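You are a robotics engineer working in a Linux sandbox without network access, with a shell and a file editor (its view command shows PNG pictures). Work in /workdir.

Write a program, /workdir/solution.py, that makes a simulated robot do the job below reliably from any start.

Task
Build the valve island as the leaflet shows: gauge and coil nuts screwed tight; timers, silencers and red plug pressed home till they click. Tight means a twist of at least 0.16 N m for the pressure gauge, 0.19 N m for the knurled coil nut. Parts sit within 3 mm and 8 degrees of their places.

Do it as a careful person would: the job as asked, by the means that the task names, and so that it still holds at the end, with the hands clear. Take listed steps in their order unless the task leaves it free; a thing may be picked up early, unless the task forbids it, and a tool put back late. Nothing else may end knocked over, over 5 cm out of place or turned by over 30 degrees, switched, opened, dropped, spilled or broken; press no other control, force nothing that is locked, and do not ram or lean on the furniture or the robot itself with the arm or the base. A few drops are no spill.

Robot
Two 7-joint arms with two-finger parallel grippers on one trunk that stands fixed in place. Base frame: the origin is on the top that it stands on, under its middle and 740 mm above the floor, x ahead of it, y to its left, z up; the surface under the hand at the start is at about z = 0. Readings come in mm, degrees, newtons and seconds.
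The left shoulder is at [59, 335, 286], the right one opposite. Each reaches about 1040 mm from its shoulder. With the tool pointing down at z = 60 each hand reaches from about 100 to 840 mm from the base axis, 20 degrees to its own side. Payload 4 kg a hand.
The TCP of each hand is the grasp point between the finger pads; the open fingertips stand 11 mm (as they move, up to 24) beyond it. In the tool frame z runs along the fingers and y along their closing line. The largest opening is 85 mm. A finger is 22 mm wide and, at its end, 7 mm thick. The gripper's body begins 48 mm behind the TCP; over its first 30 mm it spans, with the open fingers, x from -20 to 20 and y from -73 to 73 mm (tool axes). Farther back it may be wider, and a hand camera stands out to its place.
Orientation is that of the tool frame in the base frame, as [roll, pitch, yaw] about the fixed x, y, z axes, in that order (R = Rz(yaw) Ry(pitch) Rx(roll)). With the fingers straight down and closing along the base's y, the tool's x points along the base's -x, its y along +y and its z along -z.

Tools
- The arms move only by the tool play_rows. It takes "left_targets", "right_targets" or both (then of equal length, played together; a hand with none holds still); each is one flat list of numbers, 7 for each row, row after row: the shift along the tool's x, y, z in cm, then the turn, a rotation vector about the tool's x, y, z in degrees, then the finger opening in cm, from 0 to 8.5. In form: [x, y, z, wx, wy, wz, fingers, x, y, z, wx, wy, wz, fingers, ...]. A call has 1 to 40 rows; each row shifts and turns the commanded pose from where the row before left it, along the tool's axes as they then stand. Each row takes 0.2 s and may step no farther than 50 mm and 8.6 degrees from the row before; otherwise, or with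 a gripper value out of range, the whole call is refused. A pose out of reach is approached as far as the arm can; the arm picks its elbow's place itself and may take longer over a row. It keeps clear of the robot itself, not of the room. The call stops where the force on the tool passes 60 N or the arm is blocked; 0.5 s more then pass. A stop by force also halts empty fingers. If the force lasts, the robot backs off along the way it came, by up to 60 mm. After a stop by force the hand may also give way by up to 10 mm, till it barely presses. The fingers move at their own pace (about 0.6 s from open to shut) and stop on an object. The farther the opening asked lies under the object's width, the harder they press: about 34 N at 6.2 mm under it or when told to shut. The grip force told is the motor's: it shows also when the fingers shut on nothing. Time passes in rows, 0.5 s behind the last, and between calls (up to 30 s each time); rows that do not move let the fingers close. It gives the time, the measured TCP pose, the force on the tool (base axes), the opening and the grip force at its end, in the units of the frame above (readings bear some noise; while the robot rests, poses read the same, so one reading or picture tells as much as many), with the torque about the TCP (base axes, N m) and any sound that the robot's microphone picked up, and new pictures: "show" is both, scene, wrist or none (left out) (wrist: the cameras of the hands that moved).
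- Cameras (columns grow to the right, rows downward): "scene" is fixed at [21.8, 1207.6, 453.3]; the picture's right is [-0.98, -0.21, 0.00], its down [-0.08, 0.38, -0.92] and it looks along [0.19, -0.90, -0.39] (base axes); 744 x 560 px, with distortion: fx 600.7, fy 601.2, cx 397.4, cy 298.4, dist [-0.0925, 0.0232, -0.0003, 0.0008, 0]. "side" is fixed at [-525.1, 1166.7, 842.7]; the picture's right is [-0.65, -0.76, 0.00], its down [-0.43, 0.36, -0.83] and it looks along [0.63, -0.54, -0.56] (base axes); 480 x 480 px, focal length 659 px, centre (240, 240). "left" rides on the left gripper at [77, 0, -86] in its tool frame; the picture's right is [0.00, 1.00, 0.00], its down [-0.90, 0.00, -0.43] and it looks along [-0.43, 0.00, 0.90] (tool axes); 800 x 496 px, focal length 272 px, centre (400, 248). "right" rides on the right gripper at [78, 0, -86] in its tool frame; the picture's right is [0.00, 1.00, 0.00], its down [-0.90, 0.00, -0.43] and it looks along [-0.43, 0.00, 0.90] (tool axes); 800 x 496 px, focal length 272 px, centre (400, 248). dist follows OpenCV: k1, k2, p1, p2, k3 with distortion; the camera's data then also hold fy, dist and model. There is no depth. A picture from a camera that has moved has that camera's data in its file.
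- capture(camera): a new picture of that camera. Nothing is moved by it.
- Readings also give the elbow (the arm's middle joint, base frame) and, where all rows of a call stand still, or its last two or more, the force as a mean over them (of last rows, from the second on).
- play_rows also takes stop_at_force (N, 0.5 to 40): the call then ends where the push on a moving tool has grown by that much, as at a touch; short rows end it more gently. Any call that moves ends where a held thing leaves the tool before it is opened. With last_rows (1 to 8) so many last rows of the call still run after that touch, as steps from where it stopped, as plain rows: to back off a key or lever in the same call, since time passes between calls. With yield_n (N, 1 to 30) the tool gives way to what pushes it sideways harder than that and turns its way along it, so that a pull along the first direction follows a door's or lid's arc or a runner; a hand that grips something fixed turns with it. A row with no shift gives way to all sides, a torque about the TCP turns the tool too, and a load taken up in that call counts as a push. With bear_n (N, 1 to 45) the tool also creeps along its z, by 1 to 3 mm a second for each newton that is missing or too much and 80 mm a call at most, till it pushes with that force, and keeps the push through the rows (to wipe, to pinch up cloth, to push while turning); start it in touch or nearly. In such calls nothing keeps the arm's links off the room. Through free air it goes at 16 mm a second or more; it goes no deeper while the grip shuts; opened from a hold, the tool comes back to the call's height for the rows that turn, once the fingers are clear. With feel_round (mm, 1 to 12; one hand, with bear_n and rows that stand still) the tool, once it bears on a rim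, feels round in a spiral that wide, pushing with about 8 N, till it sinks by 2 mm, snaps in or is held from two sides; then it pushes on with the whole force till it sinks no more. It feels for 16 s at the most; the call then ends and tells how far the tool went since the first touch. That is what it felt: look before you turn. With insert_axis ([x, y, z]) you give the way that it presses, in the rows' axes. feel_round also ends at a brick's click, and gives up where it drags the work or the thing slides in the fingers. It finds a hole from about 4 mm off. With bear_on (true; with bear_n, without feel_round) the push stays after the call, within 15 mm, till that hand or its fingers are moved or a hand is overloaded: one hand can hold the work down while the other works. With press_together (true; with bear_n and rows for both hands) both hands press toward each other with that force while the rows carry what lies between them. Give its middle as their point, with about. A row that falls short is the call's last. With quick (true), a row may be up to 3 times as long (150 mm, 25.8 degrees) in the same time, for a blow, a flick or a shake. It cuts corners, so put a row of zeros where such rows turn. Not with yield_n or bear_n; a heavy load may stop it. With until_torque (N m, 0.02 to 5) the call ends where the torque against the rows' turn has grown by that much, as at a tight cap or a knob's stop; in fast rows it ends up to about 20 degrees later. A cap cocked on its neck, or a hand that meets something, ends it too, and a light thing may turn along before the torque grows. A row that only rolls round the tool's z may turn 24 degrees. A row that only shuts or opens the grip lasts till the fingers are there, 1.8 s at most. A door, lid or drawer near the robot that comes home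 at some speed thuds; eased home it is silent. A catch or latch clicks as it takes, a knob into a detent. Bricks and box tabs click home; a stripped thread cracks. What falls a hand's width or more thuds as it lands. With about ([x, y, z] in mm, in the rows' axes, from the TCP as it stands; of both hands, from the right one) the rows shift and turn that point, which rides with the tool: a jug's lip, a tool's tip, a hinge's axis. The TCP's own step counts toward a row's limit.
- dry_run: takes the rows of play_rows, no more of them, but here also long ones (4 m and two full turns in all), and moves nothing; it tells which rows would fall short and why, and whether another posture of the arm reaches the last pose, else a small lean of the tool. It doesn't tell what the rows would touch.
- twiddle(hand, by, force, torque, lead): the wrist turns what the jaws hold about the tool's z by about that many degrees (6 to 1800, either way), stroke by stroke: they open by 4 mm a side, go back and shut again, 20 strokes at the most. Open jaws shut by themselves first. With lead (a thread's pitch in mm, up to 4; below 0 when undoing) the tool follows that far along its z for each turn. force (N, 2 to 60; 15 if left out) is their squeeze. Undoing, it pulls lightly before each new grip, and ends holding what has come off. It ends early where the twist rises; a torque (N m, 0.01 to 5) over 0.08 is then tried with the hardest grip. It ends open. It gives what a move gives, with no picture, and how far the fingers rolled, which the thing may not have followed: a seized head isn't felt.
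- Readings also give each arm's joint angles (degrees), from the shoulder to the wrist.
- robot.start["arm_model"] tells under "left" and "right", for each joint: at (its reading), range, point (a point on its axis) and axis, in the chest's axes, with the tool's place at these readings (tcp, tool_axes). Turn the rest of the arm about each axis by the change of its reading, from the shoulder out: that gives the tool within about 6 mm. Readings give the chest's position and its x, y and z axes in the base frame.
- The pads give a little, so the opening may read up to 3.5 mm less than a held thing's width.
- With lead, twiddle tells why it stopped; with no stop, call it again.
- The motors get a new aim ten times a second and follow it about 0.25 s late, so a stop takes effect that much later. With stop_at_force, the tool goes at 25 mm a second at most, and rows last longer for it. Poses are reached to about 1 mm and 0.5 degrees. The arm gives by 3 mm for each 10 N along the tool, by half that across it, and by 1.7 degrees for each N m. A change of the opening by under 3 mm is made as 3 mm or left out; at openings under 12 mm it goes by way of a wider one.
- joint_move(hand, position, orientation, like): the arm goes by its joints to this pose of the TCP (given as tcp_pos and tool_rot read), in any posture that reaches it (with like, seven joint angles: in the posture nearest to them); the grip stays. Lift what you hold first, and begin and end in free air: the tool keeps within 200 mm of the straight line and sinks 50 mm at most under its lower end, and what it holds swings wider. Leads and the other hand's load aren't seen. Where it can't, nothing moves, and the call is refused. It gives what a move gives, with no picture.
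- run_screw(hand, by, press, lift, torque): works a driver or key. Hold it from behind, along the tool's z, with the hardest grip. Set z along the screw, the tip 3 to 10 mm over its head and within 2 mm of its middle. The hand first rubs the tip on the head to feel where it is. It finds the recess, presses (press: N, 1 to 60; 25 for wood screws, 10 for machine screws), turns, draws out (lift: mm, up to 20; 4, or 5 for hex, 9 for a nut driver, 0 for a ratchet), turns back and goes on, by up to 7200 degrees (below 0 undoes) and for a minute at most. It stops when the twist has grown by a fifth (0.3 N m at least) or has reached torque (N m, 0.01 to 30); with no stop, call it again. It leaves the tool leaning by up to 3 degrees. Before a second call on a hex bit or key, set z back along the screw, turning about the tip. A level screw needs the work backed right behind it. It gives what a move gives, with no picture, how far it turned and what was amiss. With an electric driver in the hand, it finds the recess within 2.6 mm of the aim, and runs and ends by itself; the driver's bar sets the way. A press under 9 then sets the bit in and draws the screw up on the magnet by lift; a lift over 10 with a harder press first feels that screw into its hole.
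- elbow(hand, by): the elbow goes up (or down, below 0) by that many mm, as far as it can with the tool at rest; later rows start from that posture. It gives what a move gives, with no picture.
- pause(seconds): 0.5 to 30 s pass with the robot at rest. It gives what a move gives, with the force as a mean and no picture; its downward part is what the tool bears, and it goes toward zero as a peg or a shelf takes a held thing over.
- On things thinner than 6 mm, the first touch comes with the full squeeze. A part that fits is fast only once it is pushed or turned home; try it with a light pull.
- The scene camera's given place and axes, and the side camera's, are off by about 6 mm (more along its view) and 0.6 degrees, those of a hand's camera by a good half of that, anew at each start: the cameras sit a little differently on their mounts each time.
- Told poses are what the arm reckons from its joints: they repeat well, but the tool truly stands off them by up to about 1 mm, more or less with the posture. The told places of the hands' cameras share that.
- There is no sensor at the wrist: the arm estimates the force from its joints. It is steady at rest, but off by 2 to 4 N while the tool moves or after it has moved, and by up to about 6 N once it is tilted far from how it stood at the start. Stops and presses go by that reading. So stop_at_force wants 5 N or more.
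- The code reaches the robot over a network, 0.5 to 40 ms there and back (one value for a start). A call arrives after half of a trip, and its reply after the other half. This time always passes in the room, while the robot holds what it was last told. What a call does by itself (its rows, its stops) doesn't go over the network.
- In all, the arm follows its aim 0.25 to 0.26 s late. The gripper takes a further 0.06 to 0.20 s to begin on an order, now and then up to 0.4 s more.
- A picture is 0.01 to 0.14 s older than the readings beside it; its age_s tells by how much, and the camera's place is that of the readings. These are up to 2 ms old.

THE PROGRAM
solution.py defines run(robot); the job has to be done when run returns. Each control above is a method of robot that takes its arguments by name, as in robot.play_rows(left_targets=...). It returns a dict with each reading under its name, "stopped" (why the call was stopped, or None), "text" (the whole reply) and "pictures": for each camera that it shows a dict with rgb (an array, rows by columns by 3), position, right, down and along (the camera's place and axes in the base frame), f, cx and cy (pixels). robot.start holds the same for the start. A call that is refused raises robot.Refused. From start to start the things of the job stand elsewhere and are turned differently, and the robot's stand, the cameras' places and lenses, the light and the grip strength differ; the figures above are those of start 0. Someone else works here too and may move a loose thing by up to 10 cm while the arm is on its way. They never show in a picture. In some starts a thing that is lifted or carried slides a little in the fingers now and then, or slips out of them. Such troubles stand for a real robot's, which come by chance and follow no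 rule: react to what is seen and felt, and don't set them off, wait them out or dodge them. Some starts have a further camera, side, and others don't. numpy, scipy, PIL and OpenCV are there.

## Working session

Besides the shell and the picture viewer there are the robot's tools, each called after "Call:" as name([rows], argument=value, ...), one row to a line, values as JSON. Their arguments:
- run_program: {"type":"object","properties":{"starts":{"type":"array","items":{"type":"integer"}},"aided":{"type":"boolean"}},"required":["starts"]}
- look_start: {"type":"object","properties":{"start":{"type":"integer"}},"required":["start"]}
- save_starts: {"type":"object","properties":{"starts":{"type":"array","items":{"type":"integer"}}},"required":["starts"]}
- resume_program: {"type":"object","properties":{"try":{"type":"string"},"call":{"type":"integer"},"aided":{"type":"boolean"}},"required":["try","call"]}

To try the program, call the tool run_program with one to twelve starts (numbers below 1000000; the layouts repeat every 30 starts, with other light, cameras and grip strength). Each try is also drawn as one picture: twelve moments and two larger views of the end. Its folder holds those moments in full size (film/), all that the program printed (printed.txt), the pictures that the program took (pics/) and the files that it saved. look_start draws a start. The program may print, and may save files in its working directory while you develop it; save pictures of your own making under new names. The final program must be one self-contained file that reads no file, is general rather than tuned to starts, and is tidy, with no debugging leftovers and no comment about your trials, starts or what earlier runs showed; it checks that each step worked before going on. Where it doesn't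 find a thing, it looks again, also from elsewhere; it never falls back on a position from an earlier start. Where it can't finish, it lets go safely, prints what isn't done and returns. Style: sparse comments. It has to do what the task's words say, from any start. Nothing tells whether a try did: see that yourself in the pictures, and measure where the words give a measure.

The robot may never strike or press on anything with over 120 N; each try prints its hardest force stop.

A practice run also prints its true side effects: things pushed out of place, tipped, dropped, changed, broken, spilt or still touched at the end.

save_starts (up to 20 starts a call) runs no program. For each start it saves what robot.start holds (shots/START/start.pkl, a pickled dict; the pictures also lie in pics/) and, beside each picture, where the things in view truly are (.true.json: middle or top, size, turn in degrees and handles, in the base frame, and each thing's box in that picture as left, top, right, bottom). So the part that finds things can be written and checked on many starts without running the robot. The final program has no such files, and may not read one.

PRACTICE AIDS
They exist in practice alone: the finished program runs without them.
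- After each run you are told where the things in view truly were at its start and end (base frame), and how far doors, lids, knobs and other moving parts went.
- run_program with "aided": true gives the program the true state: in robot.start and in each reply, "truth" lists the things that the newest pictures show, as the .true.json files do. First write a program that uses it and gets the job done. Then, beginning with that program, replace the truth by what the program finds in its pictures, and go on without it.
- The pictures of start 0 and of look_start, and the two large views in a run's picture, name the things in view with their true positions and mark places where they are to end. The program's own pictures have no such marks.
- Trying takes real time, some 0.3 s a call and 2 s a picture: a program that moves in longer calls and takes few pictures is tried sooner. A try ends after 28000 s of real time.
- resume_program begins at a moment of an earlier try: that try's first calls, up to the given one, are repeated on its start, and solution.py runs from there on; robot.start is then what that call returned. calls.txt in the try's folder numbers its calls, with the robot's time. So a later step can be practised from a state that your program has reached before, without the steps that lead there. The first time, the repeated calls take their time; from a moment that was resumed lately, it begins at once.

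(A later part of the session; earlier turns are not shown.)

```bash
cd /workdir && wc -l src/* && cat src/70_job.py
```

```text
   94 src/10_geom.py
  190 src/20_body.py
  115 src/30_parts.py
  269 src/40_vision.py
  217 src/50_arm.py
  158 src/60_plan.py
  517 src/70_job.py
 1560 total


# ---------------------------------------------------------------- what is known of the bench

class Station:
    """The manifold, what stands round it, the parts that have been found, and the pictures that are still true."""

    def __init__(self):
        self.base, self.fitted, self.loose, self.views = None, [], [], []
        self.pending = None  # A seat on which a part stands that isn't fast yet.

    @property
    def things(self):
        placed = (MANIFOLD, RACK, SURROUNDINGS) if self.base is not None else ()
        return [Thing(TRUNK, frame())] + [Thing(body, self.base) for body in placed] + self.fitted + self.loose

    def hiders(self, but=None):
        return [thing for thing in self.things if thing.body is not SURROUNDINGS and thing is not but]

    def free_seats(self, kind):
        seats = self.base @ kind.seats
        return np.array([seat for seat in seats if all(part.kind is not kind or apart(part.pose, seat)[0] > 10 for part in self.fitted)])

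    def coming(self, kind, own=False):
        """What will be fitted before the parts of a kind, and perhaps those too."""
        return [Thing(other.body, seat) for other in ORDER[:ORDER.index(kind) + own] for seat in self.free_seats(other)]

    def at_hand(self, kind):
        return [part for part in self.loose if part.kind is kind]

    def missing(self, kind):
        return len(kind.seats) - sum(part.kind is kind for part in self.fitted + self.loose)

    def cells(self, step):
        """A grid of points on the bench, the manifold and the rack."""
        xs, ys = (np.arange(*limits, step) for limits in BENCH)
        points = lifted(grid(xs, ys), 0)
        for body in (MANIFOLD, RACK):
            points[body.distance(points + 10 * Z) < 0, 2] = body.bulk[0, 6]
        return apply(self.base, points).reshape(len(xs), len(ys), 3)

    def bench_colour(self, views):
        points = self.cells(20).reshape(-1, 3)
        return np.median(np.vstack([view.image[view.pixels(points[view.sees(points + Z, self.hiders())])] for view in views]), 0)

    def detect(self, least):
        """Adds those missing parts that the pictures show with some least score."""
        cells = self.cells(3)
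        points = cells.reshape(-1, 3) + 10 * Z
        visible = np.array([view.sees(points, self.hiders()) for view in self.views])
        for kind in filter(self.missing, ORDER):
            masks = visible.reshape(-1, *cells.shape[:2])
            for part, _ in find_parts(kind, self.missing(kind), self.views, self.hiders(), cells, masks, least):
                if all(thing.body.distance(apply(inv(thing.pose), part.middle[None]))[0] > 2 for thing in self.hiders()):
                    note("found", kind.name, part.middle, part.pose, _)
                    self.loose.append(part)
                    near = length(points - part.middle) < 150
                    visible[:, near] &= ~np.array([part.hides(points[near], view.eye, 2) for view in self.views])

    def base_in(self, view, held=()):
        """The manifold's pose as one picture has it, which takes up the arm's own small errors."""
        things = [thing for thing in self.hiders() if thing.body is not MANIFOLD] + list(held)
        base, share = fit(MANIFOLD, self.base, [view], things, (0.6, 0.6, 0.3, 0.02, 0.02, 0.1))
        note("local base", base[:3, 3] - self.base[:3, 3], share)
        return base if share > 0.15 else self.base


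# ---------------------------------------------------------------- the job

class Job:
    def __init__(self, robot):
        self.robot, self.station = robot, Station()
        self.arms = [Arm(robot, side) for side in ("left", "right")]
        self.arm, self.troubles = None, (Setback, robot.Refused, ValueError, IndexError)

    def travel(self, goal):
        self.arm.travel(goal, Relief(self.station.things))

    def park(self, arm):
        goal = arm.above(80 if arm.side == "left" else -30, 340, 400)
        if apart(arm.aim, goal)[0] > 20:
            arm.travel(goal, Relief(self.station.things))

    def use(self, arm):
        if arm is not self.arm:
            self.park(next(other for other in self.arms if other is not arm))
            self.arm = arm
        if self.station.base is not None and not arm.camera.calibrated:
            self.calibrate()

    # ------------------------------------------------------------ looking

    def find_station(self):
        station = self.station
        bases = [find_manifold(View(arm.camera, arm.pose, 85, self.robot.start["pictures"][arm.side]["rgb"])) for arm in self.arms]
        station.base = next((base for base in bases if base is not None), None)
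        for number, bearing, reach in ((0, 15, 280), (0, 50, 360), (0, -15, 360), (1, 62, 620), (0, 75, 440), (1, 30, 420)):
            if station.base is None:
                self.use(self.arms[number])
                self.travel(self.arm.above(bearing, reach, 380))
                station.base = find_manifold(self.arm.look())
        if station.base is None:
            raise Setback("the manifold is nowhere to be seen")
        main, other = sorted(self.arms, key=lambda arm: abs(length((arm.shoulder - station.base[:3, 3])[:2]) - 450))
        main.toll, other.toll = 0, 8
        self.use(main)
        return True

    def viewpoints(self, targets, distances):
        """Poses from which the hand's camera looks at some points: steeply, or else from the side."""
        arm, relief = self.arm, Relief(self.station.things)
        for tilts, farther in (((-15, 0, 20), 0), ((-30, 0, 35, 50), 40), ((-45, -30, 45, 60), 120)):
            poses = []
            for target, distance, turn, tilt in product(targets, distances, range(0, 360, 30), tilts):
                R = rot(Z, turn) @ rot(Y, tilt) @ DOWN
                poses.append(frame(R, target - R @ ((distance + farther) * unit(Z - 0.2 * X) + arm.camera.mount[:3, 3])))
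            poses = np.array(poses)
            poses = poses[(arm.strain(poses) < 3) & (off_columns(poses) > 25) & relief.clear(shifted(poses, -10 * Z), arm.cloud)]
            if len(poses) >= 4:
                return poses
        raise Setback(f"the {arm.side} hand finds no place to look from")

    def look_from(self, poses):
        views, poses = [], list(poses)
        while poses:
            with suppress(Setback):
                self.travel(poses.pop(self.arm.way_to(np.array(poses)).argmin()))
                views.append(self.arm.look())
        return views

    def calibrate(self):
        """Looks at the manifold from all round, to learn where it is and how the camera sits."""
        station, camera = self.station, self.arm.camera
        first = not any(arm.camera.calibrated for arm in self.arms)
        views = []
        for distances, count in (((280,), 4), ((170, 190), 3)):
            poses = self.viewpoints([apply(station.base, TOP * Z)], distances)
            views += self.look_from(poses[spread_out(np.hstack([(poses @ camera.mount)[:, :3, 3], 100 * poses[:, :3, 0]]), count)])
        if len(views) < 4:
            raise Setback(f"the {self.arm.side} hand can't get to look at the manifold")
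        camera.white = station.bench_colour(views)
        things = [thing for thing in station.hiders() if thing.body is not MANIFOLD]
        slack = (10, 10, 0.3, 0.05, 0.05, 2) if first else (1, 1, 0.3, 0.02, 0.02, 0.1)
        fits = [calibrate(camera, views, station.base, things, slack, guess) for guess in grid((-3, 3), (-3, 3), (-10, 0, 10))]
        note("  guesses", np.array([f[2] for f in fits]))
        camera.mount, base, share = max(fits, key=lambda f: f[2])
        note("calibrated", base, np.degrees(base[1, 0]), (inv(camera.told) @ camera.mount)[:3, 3], rotvec((inv(camera.told) @ camera.mount)[:3, :3]), share, camera.white)
        if share < 0.35:
            camera.mount = camera.told
            raise Setback("the pictures of the manifold don't agree")
        camera.calibrated = True
        station.base = base if first else station.base
        station.views += views

    def survey(self, count, near):
        """Looks where the bench has been seen least, and most of all near a point if one is given."""
        station, arm = self.station, self.arm
        points, things = station.cells(25).reshape(-1, 3) + 8 * Z, station.hiders()

        def sharpness(view):
            return view.sees(points, things) * ramp(length(points - view.eye), 550, 180)

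        need = np.exp(-2.0 * sum(map(sharpness, station.views), np.zeros(len(points))))
        targets = apply(station.base, grid((-200, -20, 160), (-200, 0, 190), [0]))
        if near is not None:
            need *= 1 + 30 * ramp(length((points - near)[:, :2]), 190, 90)
            targets = [*targets, near * [1, 1, 0]]
        poses = self.viewpoints(targets, (230, 310))
        gains = np.array([sharpness(View(arm.camera, pose, arm.opening)) for pose in poses])
        chosen = []
        for _ in range(count):
            chosen.append((gains @ need / (1 + 0.02 * arm.way_to(poses))).argmax())
            need *= np.exp(-2.0 * gains[chosen[-1]])
        station.views = station.views[-8:] + self.look_from(poses[chosen])

    def search(self, kinds, near=None):
        """Looks for the missing parts until all are found or enough has been tried."""
        station = self.station
        for attempt in range(4):
            if any(map(station.missing, kinds)):
                self.survey(3, near if attempt < 2 else None)
                station.detect(FAIR if attempt < 3 else FAINT)

    def forget(self, part, why):
        self.station.loose.remove(part)
        raise Setback(f"the {part.kind.name} {why}")

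    def confirm(self, part):
        """Measures a loose part again from close by."""
        view, kind = self.arm.look(), part.kind
        poses = np.array([turned(part.pose, Z, angle, part.middle) for angle in (0, 90, 180, 270)])
        shifts = grid(*[np.arange(-8, 9, 2)] * 2, [0])
        others = self.station.hiders(but=part)
        pose, score = max(judged(kind, part.pose, [view], others, (2, 2, 0.3, 0.5, 0.5, 4)),
                          best_pose(kind, poses, shifts, [view], others, (3, 3, 0.3, 0.5, 0.5, 8)), key=lambda f: f[1])
        note("confirm", kind.name, apply(pose, kind.body.middle) - part.middle, apart(pose, part.pose)[1], score)
        if score < FAINT:
            self.station.views = [view]
            self.forget(part, "isn't where it was seen")
        part.pose = min(settled(kind.body, pose) @ kind.twins, key=lambda twin: apart(twin, part.pose)[1])

    def measure_grasp(self, view, things=()):
        """Corrects where the held part sits between the fingers; tells whether it has slid."""
        arm = self.arm
        kind, tool, expected = arm.part.kind, view.tool[:3, :3], view.tool @ inv(arm.grasp)
        was_up = expected[:3, :3] @ arm.part.pose[2, :3]
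        level = unit(np.cross(tool[:, 1], was_up))
        axes = np.column_stack([level, tool[:, 1], np.cross(level, tool[:, 1])])
        fits = [judged(kind, shifted(expected, x * level), [view], things, (1, 0.2, 0.4, 0.3, 1, 0.3), axes=axes, doubt=200)
                for x in (0, -2.5, 2.5)]
        steady = max(fits, key=lambda f: f[1] / (1 + 0.03 * apart(f[0], expected)[0]))
        poses = turned(expected, tool[:, 1], np.arange(-40, 41, 10), apply(view.tool, 15 * Z))
        shifts = grid(np.arange(-10, 11, 2), [0], np.arange(-10, 11, 2)) @ tool.T
        slid = best_pose(kind, poses, shifts, [view], things, (3, 0.2, 3, 0.3, 6, 0.3), axes=tool, doubt=200)
        pose, score = slid if slid[1] > 1.3 * steady[1] + 0.01 else steady
        note("in hand", *[x for p, s in (steady, slid) for x in ((p - expected)[:3, 3] @ tool, rotvec(p[:3, :3] @ expected[:3, :3].T) @ tool, 100 * s)], "SLID" * (pose is slid[0]))
        arm.grasp = inv(pose) @ view.tool
        return max(np.divide(apart(pose, expected), (6, 6))) > 1

    def height_over(self, kind, seat):
        """How far a part stands above its seat, or None if it isn't there from here or from elsewhere."""
        station, views = self.station, [self.arm.look()]
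        for again in (True, False):
            local = station.base_in(views[-1], [Thing(kind.body, seat)]) @ inv(station.base) @ seat
            fits = [judged(kind, shifted(local, z * Z), views[-1:], station.hiders(), (0.3, 0.3, 3, 0.5, 0.5, 1))
                    for z in np.arange(0, min(kind.entry, 14) + 1, 2.5)]
            pose, score = max(fits, key=lambda f: f[1])
            note("height", kind.name, (pose - local)[:3, 3], apart(pose, local)[1], score)
            if score > FAIR:
                return pose[2, 3] - local[2, 3]
            if again:
                points = apply(seat, kind.body.cloud)
                poses = self.viewpoints([points.mean(0)], (170, 230))
                seen = [View(self.arm.camera, pose, self.arm.opening).sees(points, station.hiders()).mean() for pose in poses]
                views += self.look_from(poses[np.argsort(0.01 * self.arm.way_to(poses) - seen)[:1]])

    # ------------------------------------------------------------ handling

    def planner(self, parts, more=()):
        station = self.station
        return Planner(parts, station.free_seats(parts[0].kind), station.base, self.arms, [*station.things, *more])

    def fetch(self, parts):
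        """Picks up one of some parts; tells whether it is held in a way that suits its seat."""
        station = self.station
        for _ in range(3):
            grip = self.planner(parts).pick(self.arm)
            self.use(grip.arm)
            arm, part, grasp = grip.arm, grip.part, inv(grip.part.pose) @ grip.tool
            arm.opening = min(grip.width + grip.play, 85)
            self.travel(shifted(grip.tool, HOVER * Z))
            self.confirm(part)
            tool = part.pose @ grasp
            relief = Relief([thing for thing in station.things if thing is not part])
            if max(np.divide(apart(tool, grip.tool), (12, 12))) < 1 and effort(arm, tool[None], grip.width, relief, grip.play)[0] < NEVER:
                break
        else:
            self.forget(part, "doesn't look the same twice")
        arm.go(shifted(tool, 42 * Z))
        for height in (14, 5, 0):
            if arm.steer(tool[:3, 3] + height * Z, 5, stop_at_force=9):
                break
        station.views = []
        if arm.pose[2, 3] > tool[2, 3] + 2.5:
            arm.failed_poses.append(tool)
            self.forget(part, "can't be reached: the fingers met something")
        arm.set_fingers(0)
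        if not -4.5 < arm.reading("grip_width") - grip.width < 3:
            arm.set_fingers(grip.width + grip.play)
            self.forget(part, "isn't between the fingers")
        station.loose.remove(part)
        arm.part, arm.width = part, grip.width
        arm.grasp = grasp @ frame(p=(inv(tool) @ arm.pose)[:3, 3] * [1, 0, 1])
        return grip.fitting

    def carry(self, to_seat):
        """Brings the held part over a seat or a free spot; gives the pose it is to get there, and whether that is a seat."""
        arm, station = self.arm, self.station
        for _ in range(3):
            goal, seated = self.planner([arm.part], station.coming(arm.part.kind)).put(arm, to_seat)
            self.travel(shifted(goal @ arm.grasp, (arm.part.kind.entry + 12 if seated else 45) * Z))
            view = arm.look()
            if not self.measure_grasp(view):
                break
            to_seat = False
        if seated:
            goal = station.base_in(view, [Thing(arm.part.body, arm.carried)]) @ inv(station.base) @ goal
        arm.go(frame((goal @ arm.grasp)[:3, :3], arm.aim[:3, 3]))
        return goal, seated

    def put_down(self, goal):
        arm, part = self.arm, self.arm.part
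        for height, step in ((25, 45), (6, 5), (-1.5, 1.5)):
            if arm.steer(goal[:3, 3] + height * Z, step, stop_at_force=6 if height < 0 else 9):
                break
        part.pose = settled(part.body, shifted(arm.carried, (goal - arm.carried)[2, 3] * Z))
        blocked = arm.carried[2, 3] > goal[2, 3] + 8
        if blocked:
            raise Setback(f"something is in the way of the {part.kind.name}")
        arm.release()
        self.station.loose.append(part)
        arm.shift(HOVER * Z)

    def enter(self, seat):
        """Sets the held part's tip into what takes it, feeling round if it lands on the rim."""
        arm, kind = self.arm, self.arm.part.kind
        mouth = seat[:3, 3] + kind.entry * Z
        for height in (6, 2.5):
            arm.steer(mouth + height * Z, 3, stop_at_force=8)
        for radius in (0, 0, 0, 2, 3, 4):
            if radius:
                arm.feel(radius, 9)
            else:
                arm.steer(mouth - (kind.lead + 3) * Z, 1.2 if kind.lead < 10 else 2.5, stop_at_force=6)
            note("enter", (arm.carried[:3, 3] - mouth), "felt" * bool(radius))
            if radius and kind.clicks and self.measure_grasp(arm.look(), self.station.hiders()):
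                break
            if mouth[2] - arm.carried[2, 3] > kind.lead:
                return
        arm.steer(mouth + 12 * Z)
        raise Setback(f"the {kind.name} doesn't find its way in")

    def push(self, depth, force):
        """Pushes straight down by a depth, and on up to a force; then eases off."""
        arm = self.arm
        if not arm.go(shifted(arm.pose, -(depth + GIVE * force) * Z), 1.3, stop_at_force=force):
            arm.go(arm.pose)

    def press_home(self, kind, seat, height):
        """Presses on a part's top with the shut fingers."""
        arm, top = self.arm, seat[:3, 3] + kind.body.extent(Z) * Z
        turns = np.array([rot(Z, turn) @ rot(Y, tilt) @ DOWN for turn, tilt in product(range(0, 360, 15), (0, -10, 10, -20, 20))])
        tips = fingertip(0) * Z - 9 * np.sign(turns[:, 2:, 0].round(2)) * X
        tools = frame(turns, top - np.einsum("nij,nj->ni", turns, tips))
        cost = effort(arm, shifted(tools, 2 * Z), 0, Relief(self.station.things), 0) + 0.4 * arm.way_to(tools)
        if cost.min() >= NEVER:
            raise Setback(f"there is no room to press the {kind.name}")
        tool, arm.opening = tools[cost.argmin()], 0
        self.travel(shifted(tool, (height + 25) * Z))
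        for above in (10, 4):
            arm.steer(tool[:3, 3] + (height + above) * Z, 4, stop_at_force=9)
        self.push(height + 5, 36)
        arm.shift(HOVER * Z)

    def strokes(self, tools, width, centre):
        """The best of some poses to begin a clockwise stroke from, and how far it may go."""
        turns = np.arange(0, 301, 15)
        cost = effort(self.arm, turned(tools[:, None], Z, -turns, centre), width, Relief(self.station.things))
        room = np.cumprod(cost < min(cost.min() + 14, NEVER), 1)
        merit = room.sum(1) * (1 + 0.3 * leans_alike(tools, self.arm.aim)) - (cost * room).sum(1) / np.maximum(room.sum(1), 1) / 2
        return tools[merit.argmax()], turns[max(room[merit.argmax()].sum() - 1, 0)]

    def twist(self, degrees, step, pitch, centre):
        """Shuts the fingers and turns them clockwise; gives how far, and whether the torque ended it."""
        arm, self.arm.opening = self.arm, 0
        angles = np.linspace(0, degrees, int(np.ceil(degrees / step)) + 1)
        poses = shifted(turned(arm.aim, Z, -angles, centre), np.outer(-angles / 360 * pitch, Z))
        stopped = arm.play(poses, until_torque=0.35, quick=bool(step > 8.5))
        return angles[apart(poses, arm.pose)[1].argmin()], bool(stopped)

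    def screw_home(self, kind, seat, left):
        """Screws a part down till it stops the hand again and again, or the fingers slip round it.

        Tells whether it stopped where its thread should end.
        """
        arm, pitch, centre = self.arm, kind.thread[0], seat[:3, 3]
        width, axial = kind.widths[0], kind.grasps[kind.grasps[:, 2, 2] < -0.85]
        start, room = self.strokes((shifted(seat, Z) @ kind.twins[:, None] @ axial).reshape(-1, 4, 4), width, centre)
        if room < 45:
            raise Setback(f"there is no room to turn the {kind.name}")
        arc, stops, misses, arm.opening = turned(start, Z, -np.arange(0, room + 1, 5), centre), 0, 0, width + 10
        if arm.aim[2, 3] > start[2, 3] + 15 or apart(arm.aim, arc)[1].min() > 6:
            arm.travel(shifted(start, 35 * Z), Relief(self.station.things + [Thing(kind.body, shifted(seat, kind.entry * Z))]))
            arm.go(start, 5, stop_at_force=12)
        while stops < (3 if left < 300 else 6) and left > -600 and misses < 2:
            arm.play([arm.aim, *arc[:apart(arc, arm.aim)[1].argmin() + 1][::4][::-1]], quick=True)
            if apart(arm.pose, start)[0] > 1.5:
                arm.aim = arm.pose
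                arm.go(start)
            fast = not stops and (kind is NUT or left > room + 250)
            turned_by, stopped = self.twist(room if not stops else min(room, 120), 24 if fast else 7.5, pitch, centre)
            held = abs(arm.reading("grip_width") - width) < 4
            left, stops = left - turned_by * held, (stops * (turned_by < 45) + 1) * stopped * held
            misses, arm.opening = (misses + 1) * (not held), width + 10
            note("stroke", turned_by, stopped, left, arm.reading("wrist_torque"), arm.reading("finger_force"), "MISS" * misses)
            if misses:
                arm.set_fingers(width + 10)
        arm.set_fingers(width + 10)
        if misses:
            self.station.pending = None
            raise Setback(f"the {kind.name} didn't stay on its seat")
        return stops == 3

    def mount(self, seat):
        """Sets the held part on its seat and lets go; gives the degrees that it still has to be turned."""
        arm, kind = self.arm, self.arm.part.kind
        self.enter(seat)
        arm.clicked, left = False, kind.thread and kind.thread[1]
        if kind.thread:
            left -= self.twist(self.strokes(arm.aim[None], arm.width, seat[:3, 3])[1], 8, kind.thread[0], seat[:3, 3])[0]
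        elif kind.short:
            arm.steer(seat[:3, 3] + kind.short * Z, 1.3, stop_at_force=8)
        elif kind.clicks:
            self.push(arm.carried[2, 3] - seat[2, 3], 28)
            if not arm.clicked and arm.carried[2, 3] > seat[2, 3] + 4:
                arm.feel(3, 25)
        note("let go at", arm.carried[2, 3] - seat[2, 3], arm.clicked)
        arm.release()
        return left

    def fasten(self, kind, seat, left):
        """Screws or presses home a part that stands on its seat; where no stop or click tells of that, it looks."""
        arm, station = self.arm, self.station
        station.pending = seat
        for attempt in range(4):
            home = self.screw_home(kind, seat, left) if kind.thread else arm.clicked or not kind.clicks
            if arm.aim[2, 3] < seat[2, 3] + kind.body.extent(Z) + 35:
                arm.shift(HOVER * Z)
            height = 0 if home else self.height_over(kind, seat)
            if height is None:
                station.pending = None
                raise Setback(f"the {kind.name} didn't stay on its seat")
            if home or height < 2 and (kind.thread or attempt > 1):
                station.fitted.append(Thing(kind.body, seat, kind))
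                station.pending, arm.failed_poses = None, []
                return
            if kind.thread:
                left = height / kind.thread[0] * 360
            else:
                self.press_home(kind, seat, height)
        raise Setback(f"the {kind.name} doesn't go home")

    def advance(self, kind):
        """Brings a part of a kind to its seat, or a step nearer; tells whether all of the kind are fitted."""
        station = self.station
        if station.pending is None:
            self.search([kind], self.arm.pose[:3, 3])
        if station.pending is None and station.at_hand(kind):
            strays = [part for part in station.at_hand(kind) if part.middle[2] > TOP]
            goal, seated = self.carry(self.fetch(strays[:1] or station.at_hand(kind)))
            if seated:
                self.fasten(kind, goal, self.mount(goal))
            else:
                self.put_down(goal)
        else:
            taken = (seat for seat in station.free_seats(kind) if self.height_over(kind, seat) is not None)
            seat = next(taken, None) if station.pending is None else station.pending
            if seat is None:
                raise Setback(f"no {kind.name} is to be seen")
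            self.arm.clicked = False
            self.fasten(kind, seat, kind.thread and kind.thread[1])
        return not len(station.free_seats(kind))

    def make_way(self):
        """Moves off a part that the growing island would hem in; tells whether there is none left."""
        station = self.station
        self.search(ORDER)
        for part in station.loose:
            near = MANIFOLD.distance(apply(inv(station.base), part.middle[None]))[0] < 40
            if near and hemmed_in(part, self.arms, station.things, station.coming(part.kind, own=True)):
                self.fetch([part])
                self.put_down(self.carry(False)[0])
                return False
        return True

    def get_clear(self):
        """Puts down what the hand holds, and lifts it out of the work."""
        arm = self.arm
        if arm and arm.part:
            self.put_down(self.carry(False)[0])
        elif arm and arm.aim[2, 3] < 125:
            arm.shift(HOVER * Z)

    def persist(self, step, tries):
        """Repeats a step until it tells that it is done; tells whether that came about."""
        for _ in range(tries):
            note("checkpoint", self)
            try:
                if self.arm and self.arm.part:
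                    self.get_clear()
                if step():
                    return True
            except self.troubles as trouble:
                note("trouble", __import__("traceback").format_exc() if not isinstance(trouble, Setback) else "")
                print(f"Trying again: {trouble}.")
                with suppress(*self.troubles):
                    self.get_clear()
        return False

    def build(self):
        if self.persist(self.find_station, 3):
            self.persist(self.make_way, 5)
            for kind in ORDER:
                if not self.persist(partial(self.advance, kind), 9 + 4 * len(kind.seats)):
                    break

    def finish(self):
        """Takes both hands clear, and says what isn't done."""
        for arm in self.arms:
            with suppress(*self.troubles):
                if arm.part:
                    arm.shift(-arm.aim[2, 3] * Z, 5, stop_at_force=6)
                    arm.release()
                self.park(arm)
        for kind in ORDER:
            count = len(kind.seats) - sum(part.kind is kind for part in self.station.fitted)
            if count:
                print(f"Not done: {count} of {len(kind.seats)}, {kind.name}.")


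def run(robot):
    job = Job(robot)
    note("begin", job)
    try:
        job.build()
    finally:
        job.finish()
```

```bash
cd /workdir && cat src/50_arm.py src/60_plan.py
```

```text
# ---------------------------------------------------------------- moving

LINKS = 420.8, 314.3, 309.5
LOWEST, HIGHEST, EASE = np.array([[-105, -25, 25, -115, 12, -170], [170, 115, 143.5, 115, 112, 170], [10, 10, 6, 25, 12, 25]])
NEVER = 1000.0
HOVER = 55.0
GIVE = 0.4
# The robot keeps its arms' columns clear of a hand as if that were wide open: balls by tool x, y, z and radius.
HULL = np.array([[0, 55, -63, 21], [0, -55, -63, 21], [0, 38, 0, 17], [0, -38, 0, 17], [0, 0, 0, 17],
                 [-36, 0, -98, 26], [80, 0, -97, 23], [30, 0, -155, 55], [0, 0, -240, 60]])


def off_columns(poses):
    balls = HULL[:, :3] @ np.swapaxes(poses[..., :2, :3], -1, -2) + poses[..., None, :2, 3]
    return np.min([length(balls - column) - HULL[:, 3] - 50 for column in COLUMNS], (0, -1))


class Relief:
    """How high things stand over the bench: as they are, and with a narrow, a fair and a wide margin round them."""
    MARGINS, CORNER, SHAPE = (0.5, 1.5, 5, 15), np.array([-400, -1000]), np.array([1400, 2200])

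    def __init__(self, things):
        self.layers = np.ones((4, *self.SHAPE), np.float32)
        solids = [apply(thing.pose, corners) for thing in things for corners in thing.body.corners]
        for corners in sorted(solids, key=lambda c: c[:, 2].max()):
            hull = cv2.convexHull(np.round(corners[:, :2] - self.CORNER)[:, ::-1].astype(np.int32))
            for layer, margin in zip(self.layers, self.MARGINS):
                cv2.fillConvexPoly(layer, hull, corners[:, 2].max() + margin)
                cv2.polylines(layer, [hull], True, corners[:, 2].max() + margin, max(1, round(2 * margin) - 1))

    def under(self, poses, cloud):
        """The heights of a cloud's points at some poses, and those of the layers there."""
        points = cloud @ np.swapaxes(poses[:, :3, :3], 1, 2) + poses[:, None, :3, 3]
        i, j = np.moveaxis(np.clip(points[..., :2] - self.CORNER + 0.5, 0, self.SHAPE - 1).astype(int), -1, 0)
        return points[..., 2], self.layers[:, i, j]

    def overlaps(self, poses, cloud):
        """For each pose and margin: how many points of a cloud are too low."""
        return np.vstack([np.less(*self.under(some, cloud)).sum(-1).T for some in np.array_split(poses, 1 + len(poses) // 200)])

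    def clear(self, poses, cloud, tight=False):
        """Which poses are fit for travel, even over a part that isn't known; tight ones may pass close by the trunk."""
        z, (_, narrow, _, wide) = self.under(poses, cloud)
        return (z > np.where(tight & (wide > 1000), np.maximum(narrow, 100), np.maximum(wide, 55))).all(-1)


class Arm:
    """One arm. It is planned as if its elbow stayed upright, which leaves six joints."""

    def __init__(self, robot, side):
        self.robot, self.side, self.last = robot, side, robot.start
        self.outward = 1 if side == "left" else -1
        self.shoulder = robot.start["chest position"] + 60 * X + 330 * self.outward * Y
        self.camera = Camera(robot.start["pictures"][side], self.pose)
        self.aim, self.opening = self.pose, 85.0
        self.failed_poses, self.clicked, self.toll = [], False, 0
        self.part = self.grasp = self.width = None

    def reading(self, name):
        return self.last[f"{self.side}_{name}"]

    @property
    def pose(self):
        return frame(Rotation.from_euler("xyz", self.reading("tool_rot"), degrees=True).as_matrix(), self.reading("tcp_pos"))

    @property
    def carried(self):
        """Where the held part is."""
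        return self.pose @ inv(self.grasp)

    @property
    def cloud(self):
        if self.part:
            return np.vstack([hand(self.width, self.width).cloud, apply(inv(self.grasp), self.part.body.cloud)])
        return hand(self.opening, self.opening).cloud

    def joints(self, poses):
        upper, fore, rest = LINKS
        v = poses[..., :3, 3] - rest * poses[..., :3, 2] - self.shoulder
        elbow = np.arccos(np.clip((length(v) ** 2 - upper ** 2 - fore ** 2) / (2 * upper * fore), -1, 1))
        lift = np.arctan2(length(v[..., :2]), v[..., 2]) - np.arctan2(fore * np.sin(elbow), upper + fore * np.cos(elbow))
        swing, lift, elbow = np.degrees([np.arctan2(v[..., 1], v[..., 0]), lift, elbow])
        M = np.swapaxes(rot(Z, swing) @ rot(Y, lift + elbow), -1, -2) @ poses[..., :3, :3]
        wrist = np.arctan2(M[..., 1, 2], M[..., 0, 2]), np.arccos(M[..., 2, 2].clip(-1, 1)), np.arctan2(-M[..., 2, 1], M[..., 2, 0])
        return np.stack([swing, lift, elbow, *np.degrees(wrist)], -1)

    def tool(self, joints):
        swing, lift, elbow, twist, bend, roll = np.moveaxis(joints, -1, 0)
        upper = rot(Z, swing) @ rot(Y, lift)
        fore = upper @ rot(Y, elbow)
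        R = fore @ rot(Z, twist) @ rot(Y, bend) @ rot(Z, roll + 180)
        return frame(R, self.shoulder + sum(link * axes[..., 2] for link, axes in zip(LINKS, (upper, fore, R))))

    def above(self, bearing, reach, z):
        """The easy pose at a place given from the shoulder: fingers down, camera outward."""
        return frame(rot(Z, bearing + 180) @ DOWN, self.shoulder * [1, 1, 0] + rot(Z, bearing) @ [reach, 0, z])

    def strain(self, poses):
        joints = self.joints(poses) * [self.outward, 1, 1, 1, 1, 1]
        room = np.concatenate([np.minimum(joints - LOWEST, HIGHEST - joints) / EASE, off_columns(poses)[..., None] / 15], -1)
        cost = np.sum(4 * ramp(room, 1, 0) ** 2 + NEVER * (room < 0), -1)
        for failed in self.failed_poses:
            far, turn = apart(poses, failed)
            cost = cost + 50 * (far < 100) * (turn < 25)
        return cost

    def way_to(self, poses):
        """Roughly the seconds that it takes to get there."""
        far, _ = apart(poses, self.aim)
        return np.maximum(far / 200, abs(self.joints(poses) - self.joints(self.aim)).max(-1) / 40)

    def swing(self, A, B):
        """Poses from A to B, a row apart, with the joints turning evenly."""
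        a, b, fine = self.joints(A), self.joints(B), np.linspace(0, 1, 61)
        poses = self.tool(a + np.outer(fine, b - a))
        far, turn = apart(poses[:-1], poses[1:])
        rows = np.cumsum([0, *np.maximum(far / 45, turn / 7.8)])
        return self.tool(a + np.outer(np.interp(np.linspace(0, rows[-1], int(rows[-1]) + 2), rows, fine), b - a))

    def route(self, A, B, relief, tight):
        """Up, across and down again, no higher than needed; None if there is no such way."""
        cloud, ends = self.cloud, []
        for end in (A, B):
            poses = shifted(end, np.outer([0, 20, 45, 75, 110, 160, 220], Z))
            ends.append(poses[relief.clear(poses, cloud, tight) & (self.joints(poses)[:, 2] > 15)])
        for start, stop in sorted(product(*ends), key=lambda pair: pair[0][2, 3] + pair[1][2, 3]):
            across = self.swing(start, stop)
            if relief.clear(across, cloud, tight).all() and off_columns(across).min() > min(4, *off_columns(np.array([A, B])) - 1):
                up, down = line(A, start) + [start], [stop] + line(stop, B)
                return up * int(start[2, 3] > A[2, 3]) + list(across[1:]) + down * int(stop[2, 3] > B[2, 3])

    def path(self, goal, relief):
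        """A route to a pose, if need be by way of an easy one."""
        bearings = np.linspace(self.joints(self.aim)[0], self.joints(goal)[0], 3)[[1, 0, 2]]
        vias = [[self.above(bearing, reach, z)] for reach, z in ((420, 200), (520, 250), (380, 380), (230, 300)) for bearing in bearings]
        for tight, via in product((False, True), [[]] + vias):
            stations = [self.aim, *via, goal]
            legs = [self.route(A, B, relief, tight) for A, B in zip(stations, stations[1:])]
            if all(legs):
                return sum(legs, [])

    def straighten(self, relief):
        """Brings the elbow upright again where the arm has let it swing far out, or even over the shoulder."""
        if abs(self.reading("joint angles")[2]) > 50:
            self.last = self.robot.elbow(hand=self.side, by=400)
            note("played", self, [self.aim], {}, quiet=True)
        self.aim = self.pose
        if abs(self.reading("joint angles")[2]) > 75:
            high = self.above(np.clip(self.joints(self.aim)[0], -50, 50), 310, 330)
            self.play(self.path(high, relief) or [])
            if apart(self.pose, high)[0] < 40:
                like = np.insert(self.joints(self.pose), 2, 0) * [-self.outward, 1, 1, 1, self.outward, 1, self.outward]
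                self.last = self.robot.joint_move(hand=self.side, position=list(self.reading("tcp_pos")),
                                                  orientation=list(self.reading("tool_rot")), like=like.tolist())
                note("played", self, [self.aim], {}, quiet=True)
                self.aim = self.pose

    def travel(self, goal, relief):
        """Goes to a pose; where that fails, it comes back the way it went."""
        self.straighten(relief)
        start, poses = self.aim, self.path(goal, relief)
        if poses and not self.play(poses) and max(np.divide(apart(self.pose, goal), (8, 4))) < 1:
            return
        if poses:
            behind = [start, *poses][:np.add(*apart(np.array(poses), self.pose)).argmin() + 1]
            self.play(line(self.aim, behind[-1]) + behind[-2::-1])
        self.failed_poses.append(goal)
        raise Setback(f"the {self.side} hand didn't get to its place")

    def play(self, poses, **options):
        """Leads the commanded pose through these poses; gives the reason if that was stopped."""
        for first in range(0, len(poses), 40):
            some = np.array(poses[first:first + 40])
            steps = inv(np.array([self.aim, *some[:-1]])) @ some
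            rows = np.column_stack([steps[:, :3, 3] / 10, rotvec(steps[:, :3, :3]), np.full(len(some), self.opening / 10)])
            self.last = self.robot.play_rows(**{self.side + "_targets": rows.round(5).ravel().tolist()}, **options)
            self.clicked |= any(sound in self.last["text"] for sound in ("heard: snap", "heard: click"))
            astray = max(np.divide(apart(self.pose, some[-1]), (4, 2))) > 1 + 0.15 * length(self.reading("force"))
            note("played", self, some, options, quiet=True)
            self.aim = self.pose if self.last["stopped"] or astray else some[-1]
            if self.part and self.reading("grip_width") < self.width - 7:
                name, self.part = self.part.kind.name, None
                raise Setback(f"the {name} slipped out of the fingers")
            if self.last["stopped"] or astray:
                return self.last["stopped"] or (first + 40 < len(poses) and "fell short")

    def go(self, pose, step=45.0, **options):
        return self.play(line(self.aim, pose, step), **options)

    def shift(self, by, step=45.0, **options):
        return self.go(shifted(self.aim, by), step, **options)

    def steer(self, point, step=45.0, **options):
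        """Shifts the hand so that the held part's tip, or else the TCP, comes to a point."""
        self.aim = frame(self.aim[:3, :3], self.pose[:3, 3])
        return self.shift(point - (self.carried if self.part else self.pose)[:3, 3], step, **options)

    def feel(self, radius, force):
        """Presses straight down and feels round for a hole."""
        self.play([self.aim] * 3, bear_n=force, feel_round=radius, insert_axis=(-self.aim[2, :3]).round(4).tolist())
        self.aim = shifted(self.pose, -GIVE * max(self.reading("force")[2], 0) * Z)

    def set_fingers(self, opening):
        self.opening = min(opening, 85.0)
        self.play([self.aim])

    def release(self):
        play, self.part = self.part.kind.play, None
        self.set_fingers(self.width + play - 1)

    def look(self):
        picture = self.robot.capture(camera=self.side)["pictures"][self.side]
        view = View(self.camera, self.pose, self.reading("grip_width"), picture["rgb"])
        note("looked", self, view, picture, quiet=True)
        return view


# ---------------------------------------------------------------- choosing grasps

Grip = namedtuple("Grip", "cost arm part tool width play fitting")
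TILTS = 0, -8, 8, -15, 15, -22, 22, -30, 30, -43, 43


def effort(arm, tools, widths, relief, play=10):
    """The cost of gripping or letting go at these poses; NEVER or more where that can't be done."""
    widths = np.broadcast_to(widths, tools.shape[:-2])
    tilt = np.degrees(np.arccos(np.clip(-tools[..., 2, 2], -1, 1)))
    cost = arm.toll + (tilt / 20) ** 2 + NEVER * ((tilt > 68) | (abs(tools[..., 2, 1]) > 0.2))
    good = cost < NEVER
    cost[good] += np.maximum(arm.strain(tools[good]), arm.strain(shifted(tools[good], 90 * Z)))
    for width in np.unique(widths):
        good = (cost < NEVER) & (widths == width)
        cost[good] += np.sqrt(relief.overlaps(tools[good], hand(width + play, width).cloud)) @ (NEVER, 45, 3, 0.6)
    return cost


def pinches(part):
    """Any ways to get hold of a part by two opposite spots, if only at an end or a corner: poses, widths and costs."""
    points, found = apply(part.pose, part.body.skin(part.body.radius / 16)[0]), []
    axis = next(axis for axis in part.pose[:3, 2::-1].T if abs(axis[2]) < 0.7)
    spots = grid(np.linspace(-1, 1, 49) * (part.body.radius + 6), np.arange(2, points[:, 2].max() - 4, part.body.radius / 5))
    turns = np.arange(0, 180, 15) if part.kind.round and abs(part.pose[2, 2]) > 0.7 else np.array([-7, 0, 7, 83, 90, 97])
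    for level, tilt, roll in product(rot(Z, turns) @ unit(axis * [1, 1, 0]), TILTS, (0, -11, 11)):
        sideways = np.cross(level, Z)
        R = rot(level, tilt) @ np.column_stack([-sideways, level, -Z]) @ rot(X, roll)
        local = points @ R
        tips = (part.middle * [1, 1, 0] + np.outer(spots[:, 0], sideways) + np.outer(spots[:, 1] + 11 * abs(R[2, 0]), Z)) @ R
        depth = np.minimum(11 - abs(local[:, 0] - tips[:, :1]), tips[:, 2:] - local[:, 2])
        contacts, holds = [], []
        for side in (1, -1):
            reach = np.where(depth > -1.5, side * local[:, 1], -np.inf)
            touching = (reach > reach.max(1, keepdims=True) - 0.25) & (depth > 0)
            contacts.append(touching @ local / np.maximum(touching.sum(1, keepdims=True), 1))
            holds.append((depth * touching).max(1))
        span, hold = contacts[0] - contacts[1], np.minimum(*holds)
        skew = length(span[:, ::2]) / np.maximum(span[:, 1], 1)
        tips[:, 1] = (contacts[0] + contacts[1])[:, 1] / 2
        for i in np.nonzero((hold > 2.5) & (skew < 0.25) & (span[:, 1] > 5) & (span[:, 1] < 75))[0]:
            width = round(span[i, 1])
            tool = frame(R, R @ (tips[i] - fingertip(width) * Z))
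            cost = 40 * skew[i] + 15 * ramp(hold[i], 6.5, 2.5) + abs(roll) / 3 + length((contacts[0][i] - part.middle @ R)[::2]) / 5
            found += [(tool @ frame(rot(Z, flip)), width, cost + 15 * (width < 10)) for flip in (0, 180)]
    return [np.array(column) for column in zip(*found)]


def hemmed_in(part, arms, things, coming):
    """Whether it will be much harder to get hold of a part once some more things stand there."""
    tools, widths, cost = pinches(part)
    others = [thing for thing in things if thing is not part]
    now, later = (min((effort(arm, tools, widths, relief, 5) + cost).min() for arm in arms)
                  for relief in (Relief(others), Relief(others + coming)))
    note("hemmed", part.kind.name, part.middle, now, later)
    return now + 12 < min(later, NEVER)


def spread_out(points, count):
    """The numbers of some points that lie far from each other."""
    chosen = [length(points - points.mean(0)).argmax()]
    while len(chosen) < min(count, len(points)):
        chosen.append(length(points[:, None] - points[chosen]).min(1).argmax())
    return chosen


class Planner:
    """Finds the cheapest way of a part to a free seat: by way of the bench if it has to be turned or passed on."""
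    DETOUR = 40.0

    def __init__(self, parts, seats, base, arms, things):
        self.parts, self.kind, self.seats, self.base, self.arms, self.things = parts, parts[0].kind, seats, base, arms, things
        self.relief = Relief([thing for thing in things if [thing] != parts])

    def tools(self, poses, grasps):
        return poses[:, None, None] @ self.kind.twins[:, None] @ grasps

    def seating(self, arm, grasps, widths):
        """Costs by seat, twin and grasp; a thread wants room for a first turn."""
        cost = effort(arm, self.tools(shifted(self.seats, self.kind.short * Z), grasps), widths, self.relief, self.kind.play)
        if self.kind.thread:
            cost = cost + np.mean([np.roll(cost, steps, 1) for steps in range(1, 9)], 0).clip(max=15)
        return cost

    @cached_property
    def stops(self):
        """Poses on free spots of the bench in which the part may be put down."""
        spots = apply(self.base, grid(range(-200, 201, 25), range(-240, 141, 25), [0]))
        room = lifted(np.vstack([SIDES * r for r in np.linspace(0, self.kind.body.radius + 5, 5)]), 2)
        spots = spots[(self.relief.overlaps(frame(p=spots), room)[:, -1] == 0) & (spots[:, 0] > 140)]
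        lies = self.kind.lies(self.kind.rests[sorted({*range(len(self.kind.rests[:2])), *(self.kind.resting(part.pose) for part in self.parts)})], 30)
        return np.concatenate([shifted(lies, spot) for spot in spots[spread_out(spots, 20)]])

    @cached_property
    def direct(self):
        """For each arm and grasp: the cost of going straight to a seat."""
        kind = self.kind
        return {arm: self.seating(arm, kind.grasps, kind.widths).min((0, 1)) + NEVER * ~kind.fitting for arm in self.arms}

    @cached_property
    def detours(self):
        """With up to two stops: the cost from each stop on, and for each arm and grasp the whole cost."""
        tools = self.tools(self.stops, self.kind.grasps)
        there = {arm: effort(arm, tools, self.kind.widths, self.relief).min(1) for arm in self.arms}
        onward = self.direct
        for _ in range(2):
            value = self.DETOUR + np.min([(there[arm] + onward[arm]).min(1) for arm in self.arms], 0)
            onward = {arm: np.minimum(self.direct[arm], (there[arm] + value[:, None]).min(0)) for arm in self.arms}
        return value, onward

    def pick(self, busy):
        """The best Grip to begin with."""
        kind, parts, best = self.kind, self.parts, []
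        reliefs = [Relief([thing for thing in self.things if thing is not part]) for part in parts]

        def consider(options, play, onward):
            for part, relief in zip(parts, reliefs):
                tools, widths, cost, fitting = options(part)
                for arm in self.arms:
                    total = effort(arm, tools, widths, relief, play) + cost + onward[arm] + 0.4 * arm.way_to(tools) + 15 * (arm is not busy)
                    i = np.unravel_index(total.argmin(), total.shape)
                    best.append(Grip(total[i], arm, part, tools[i], widths[i[-1]], play, fitting[i[-1]]))
            return min(grip.cost for grip in best)

        def proper(part):
            return self.tools(part.pose[None], kind.grasps)[0], kind.widths, 0, kind.fitting

        def makeshift(part):
            tools, widths, cost = pinches(part)
            onward = self.detours[0][kind.resting(self.stops) == kind.resting(part.pose)].min()
            return tools, widths, cost + onward, np.zeros(len(tools), bool)

        if consider(proper, 10, self.direct) > self.DETOUR and consider(proper, 10, self.detours[1]) > 2 * self.DETOUR:
            consider(makeshift, 5, dict.fromkeys(self.arms, 10))
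        grip = min(best, key=lambda grip: grip.cost)
        note("pick", grip.arm.side, kind.name, grip.part.middle, "cost", grip.cost, grip.tool, grip.arm.joints(grip.tool).round(), grip.width, grip.play)
        if grip.cost >= NEVER:
            raise Setback(f"there is no way to take the {kind.name} where it lies")
        return grip

    def put(self, arm, to_seat):
        """The pose to bring the held part to, and whether that is a seat."""
        grasp = arm.grasp[None]
        poses = self.seats
        cost = self.seating(arm, grasp, arm.width)[..., 0] + NEVER * (not to_seat)
        if cost.min() > self.DETOUR:
            poses = np.concatenate([poses, self.stops])
            there = np.min([effort(arm, self.tools(shifted(self.stops, drop * Z), grasp), arm.width, self.relief)[..., 0] + 25 * drop
                            for drop in (0, 3, 12)], 0)
            cost = np.vstack([cost, there + self.detours[0][:, None].clip(max=NEVER / 2)])
        tools = self.tools(poses, grasp)[:, :, 0]
        place, twin = np.unravel_index((cost + 0.4 * arm.way_to(tools)).argmin(), cost.shape)
        note("put", place < len(self.seats), poses[place], "cost", cost[place, twin], tools[place, twin], arm.joints(tools[place, twin]).round())
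        if cost[place, twin] >= NEVER:
            raise Setback(f"there is no place to put the {self.kind.name}")
        return poses[place] @ self.kind.twins[twin], place < len(self.seats)
```

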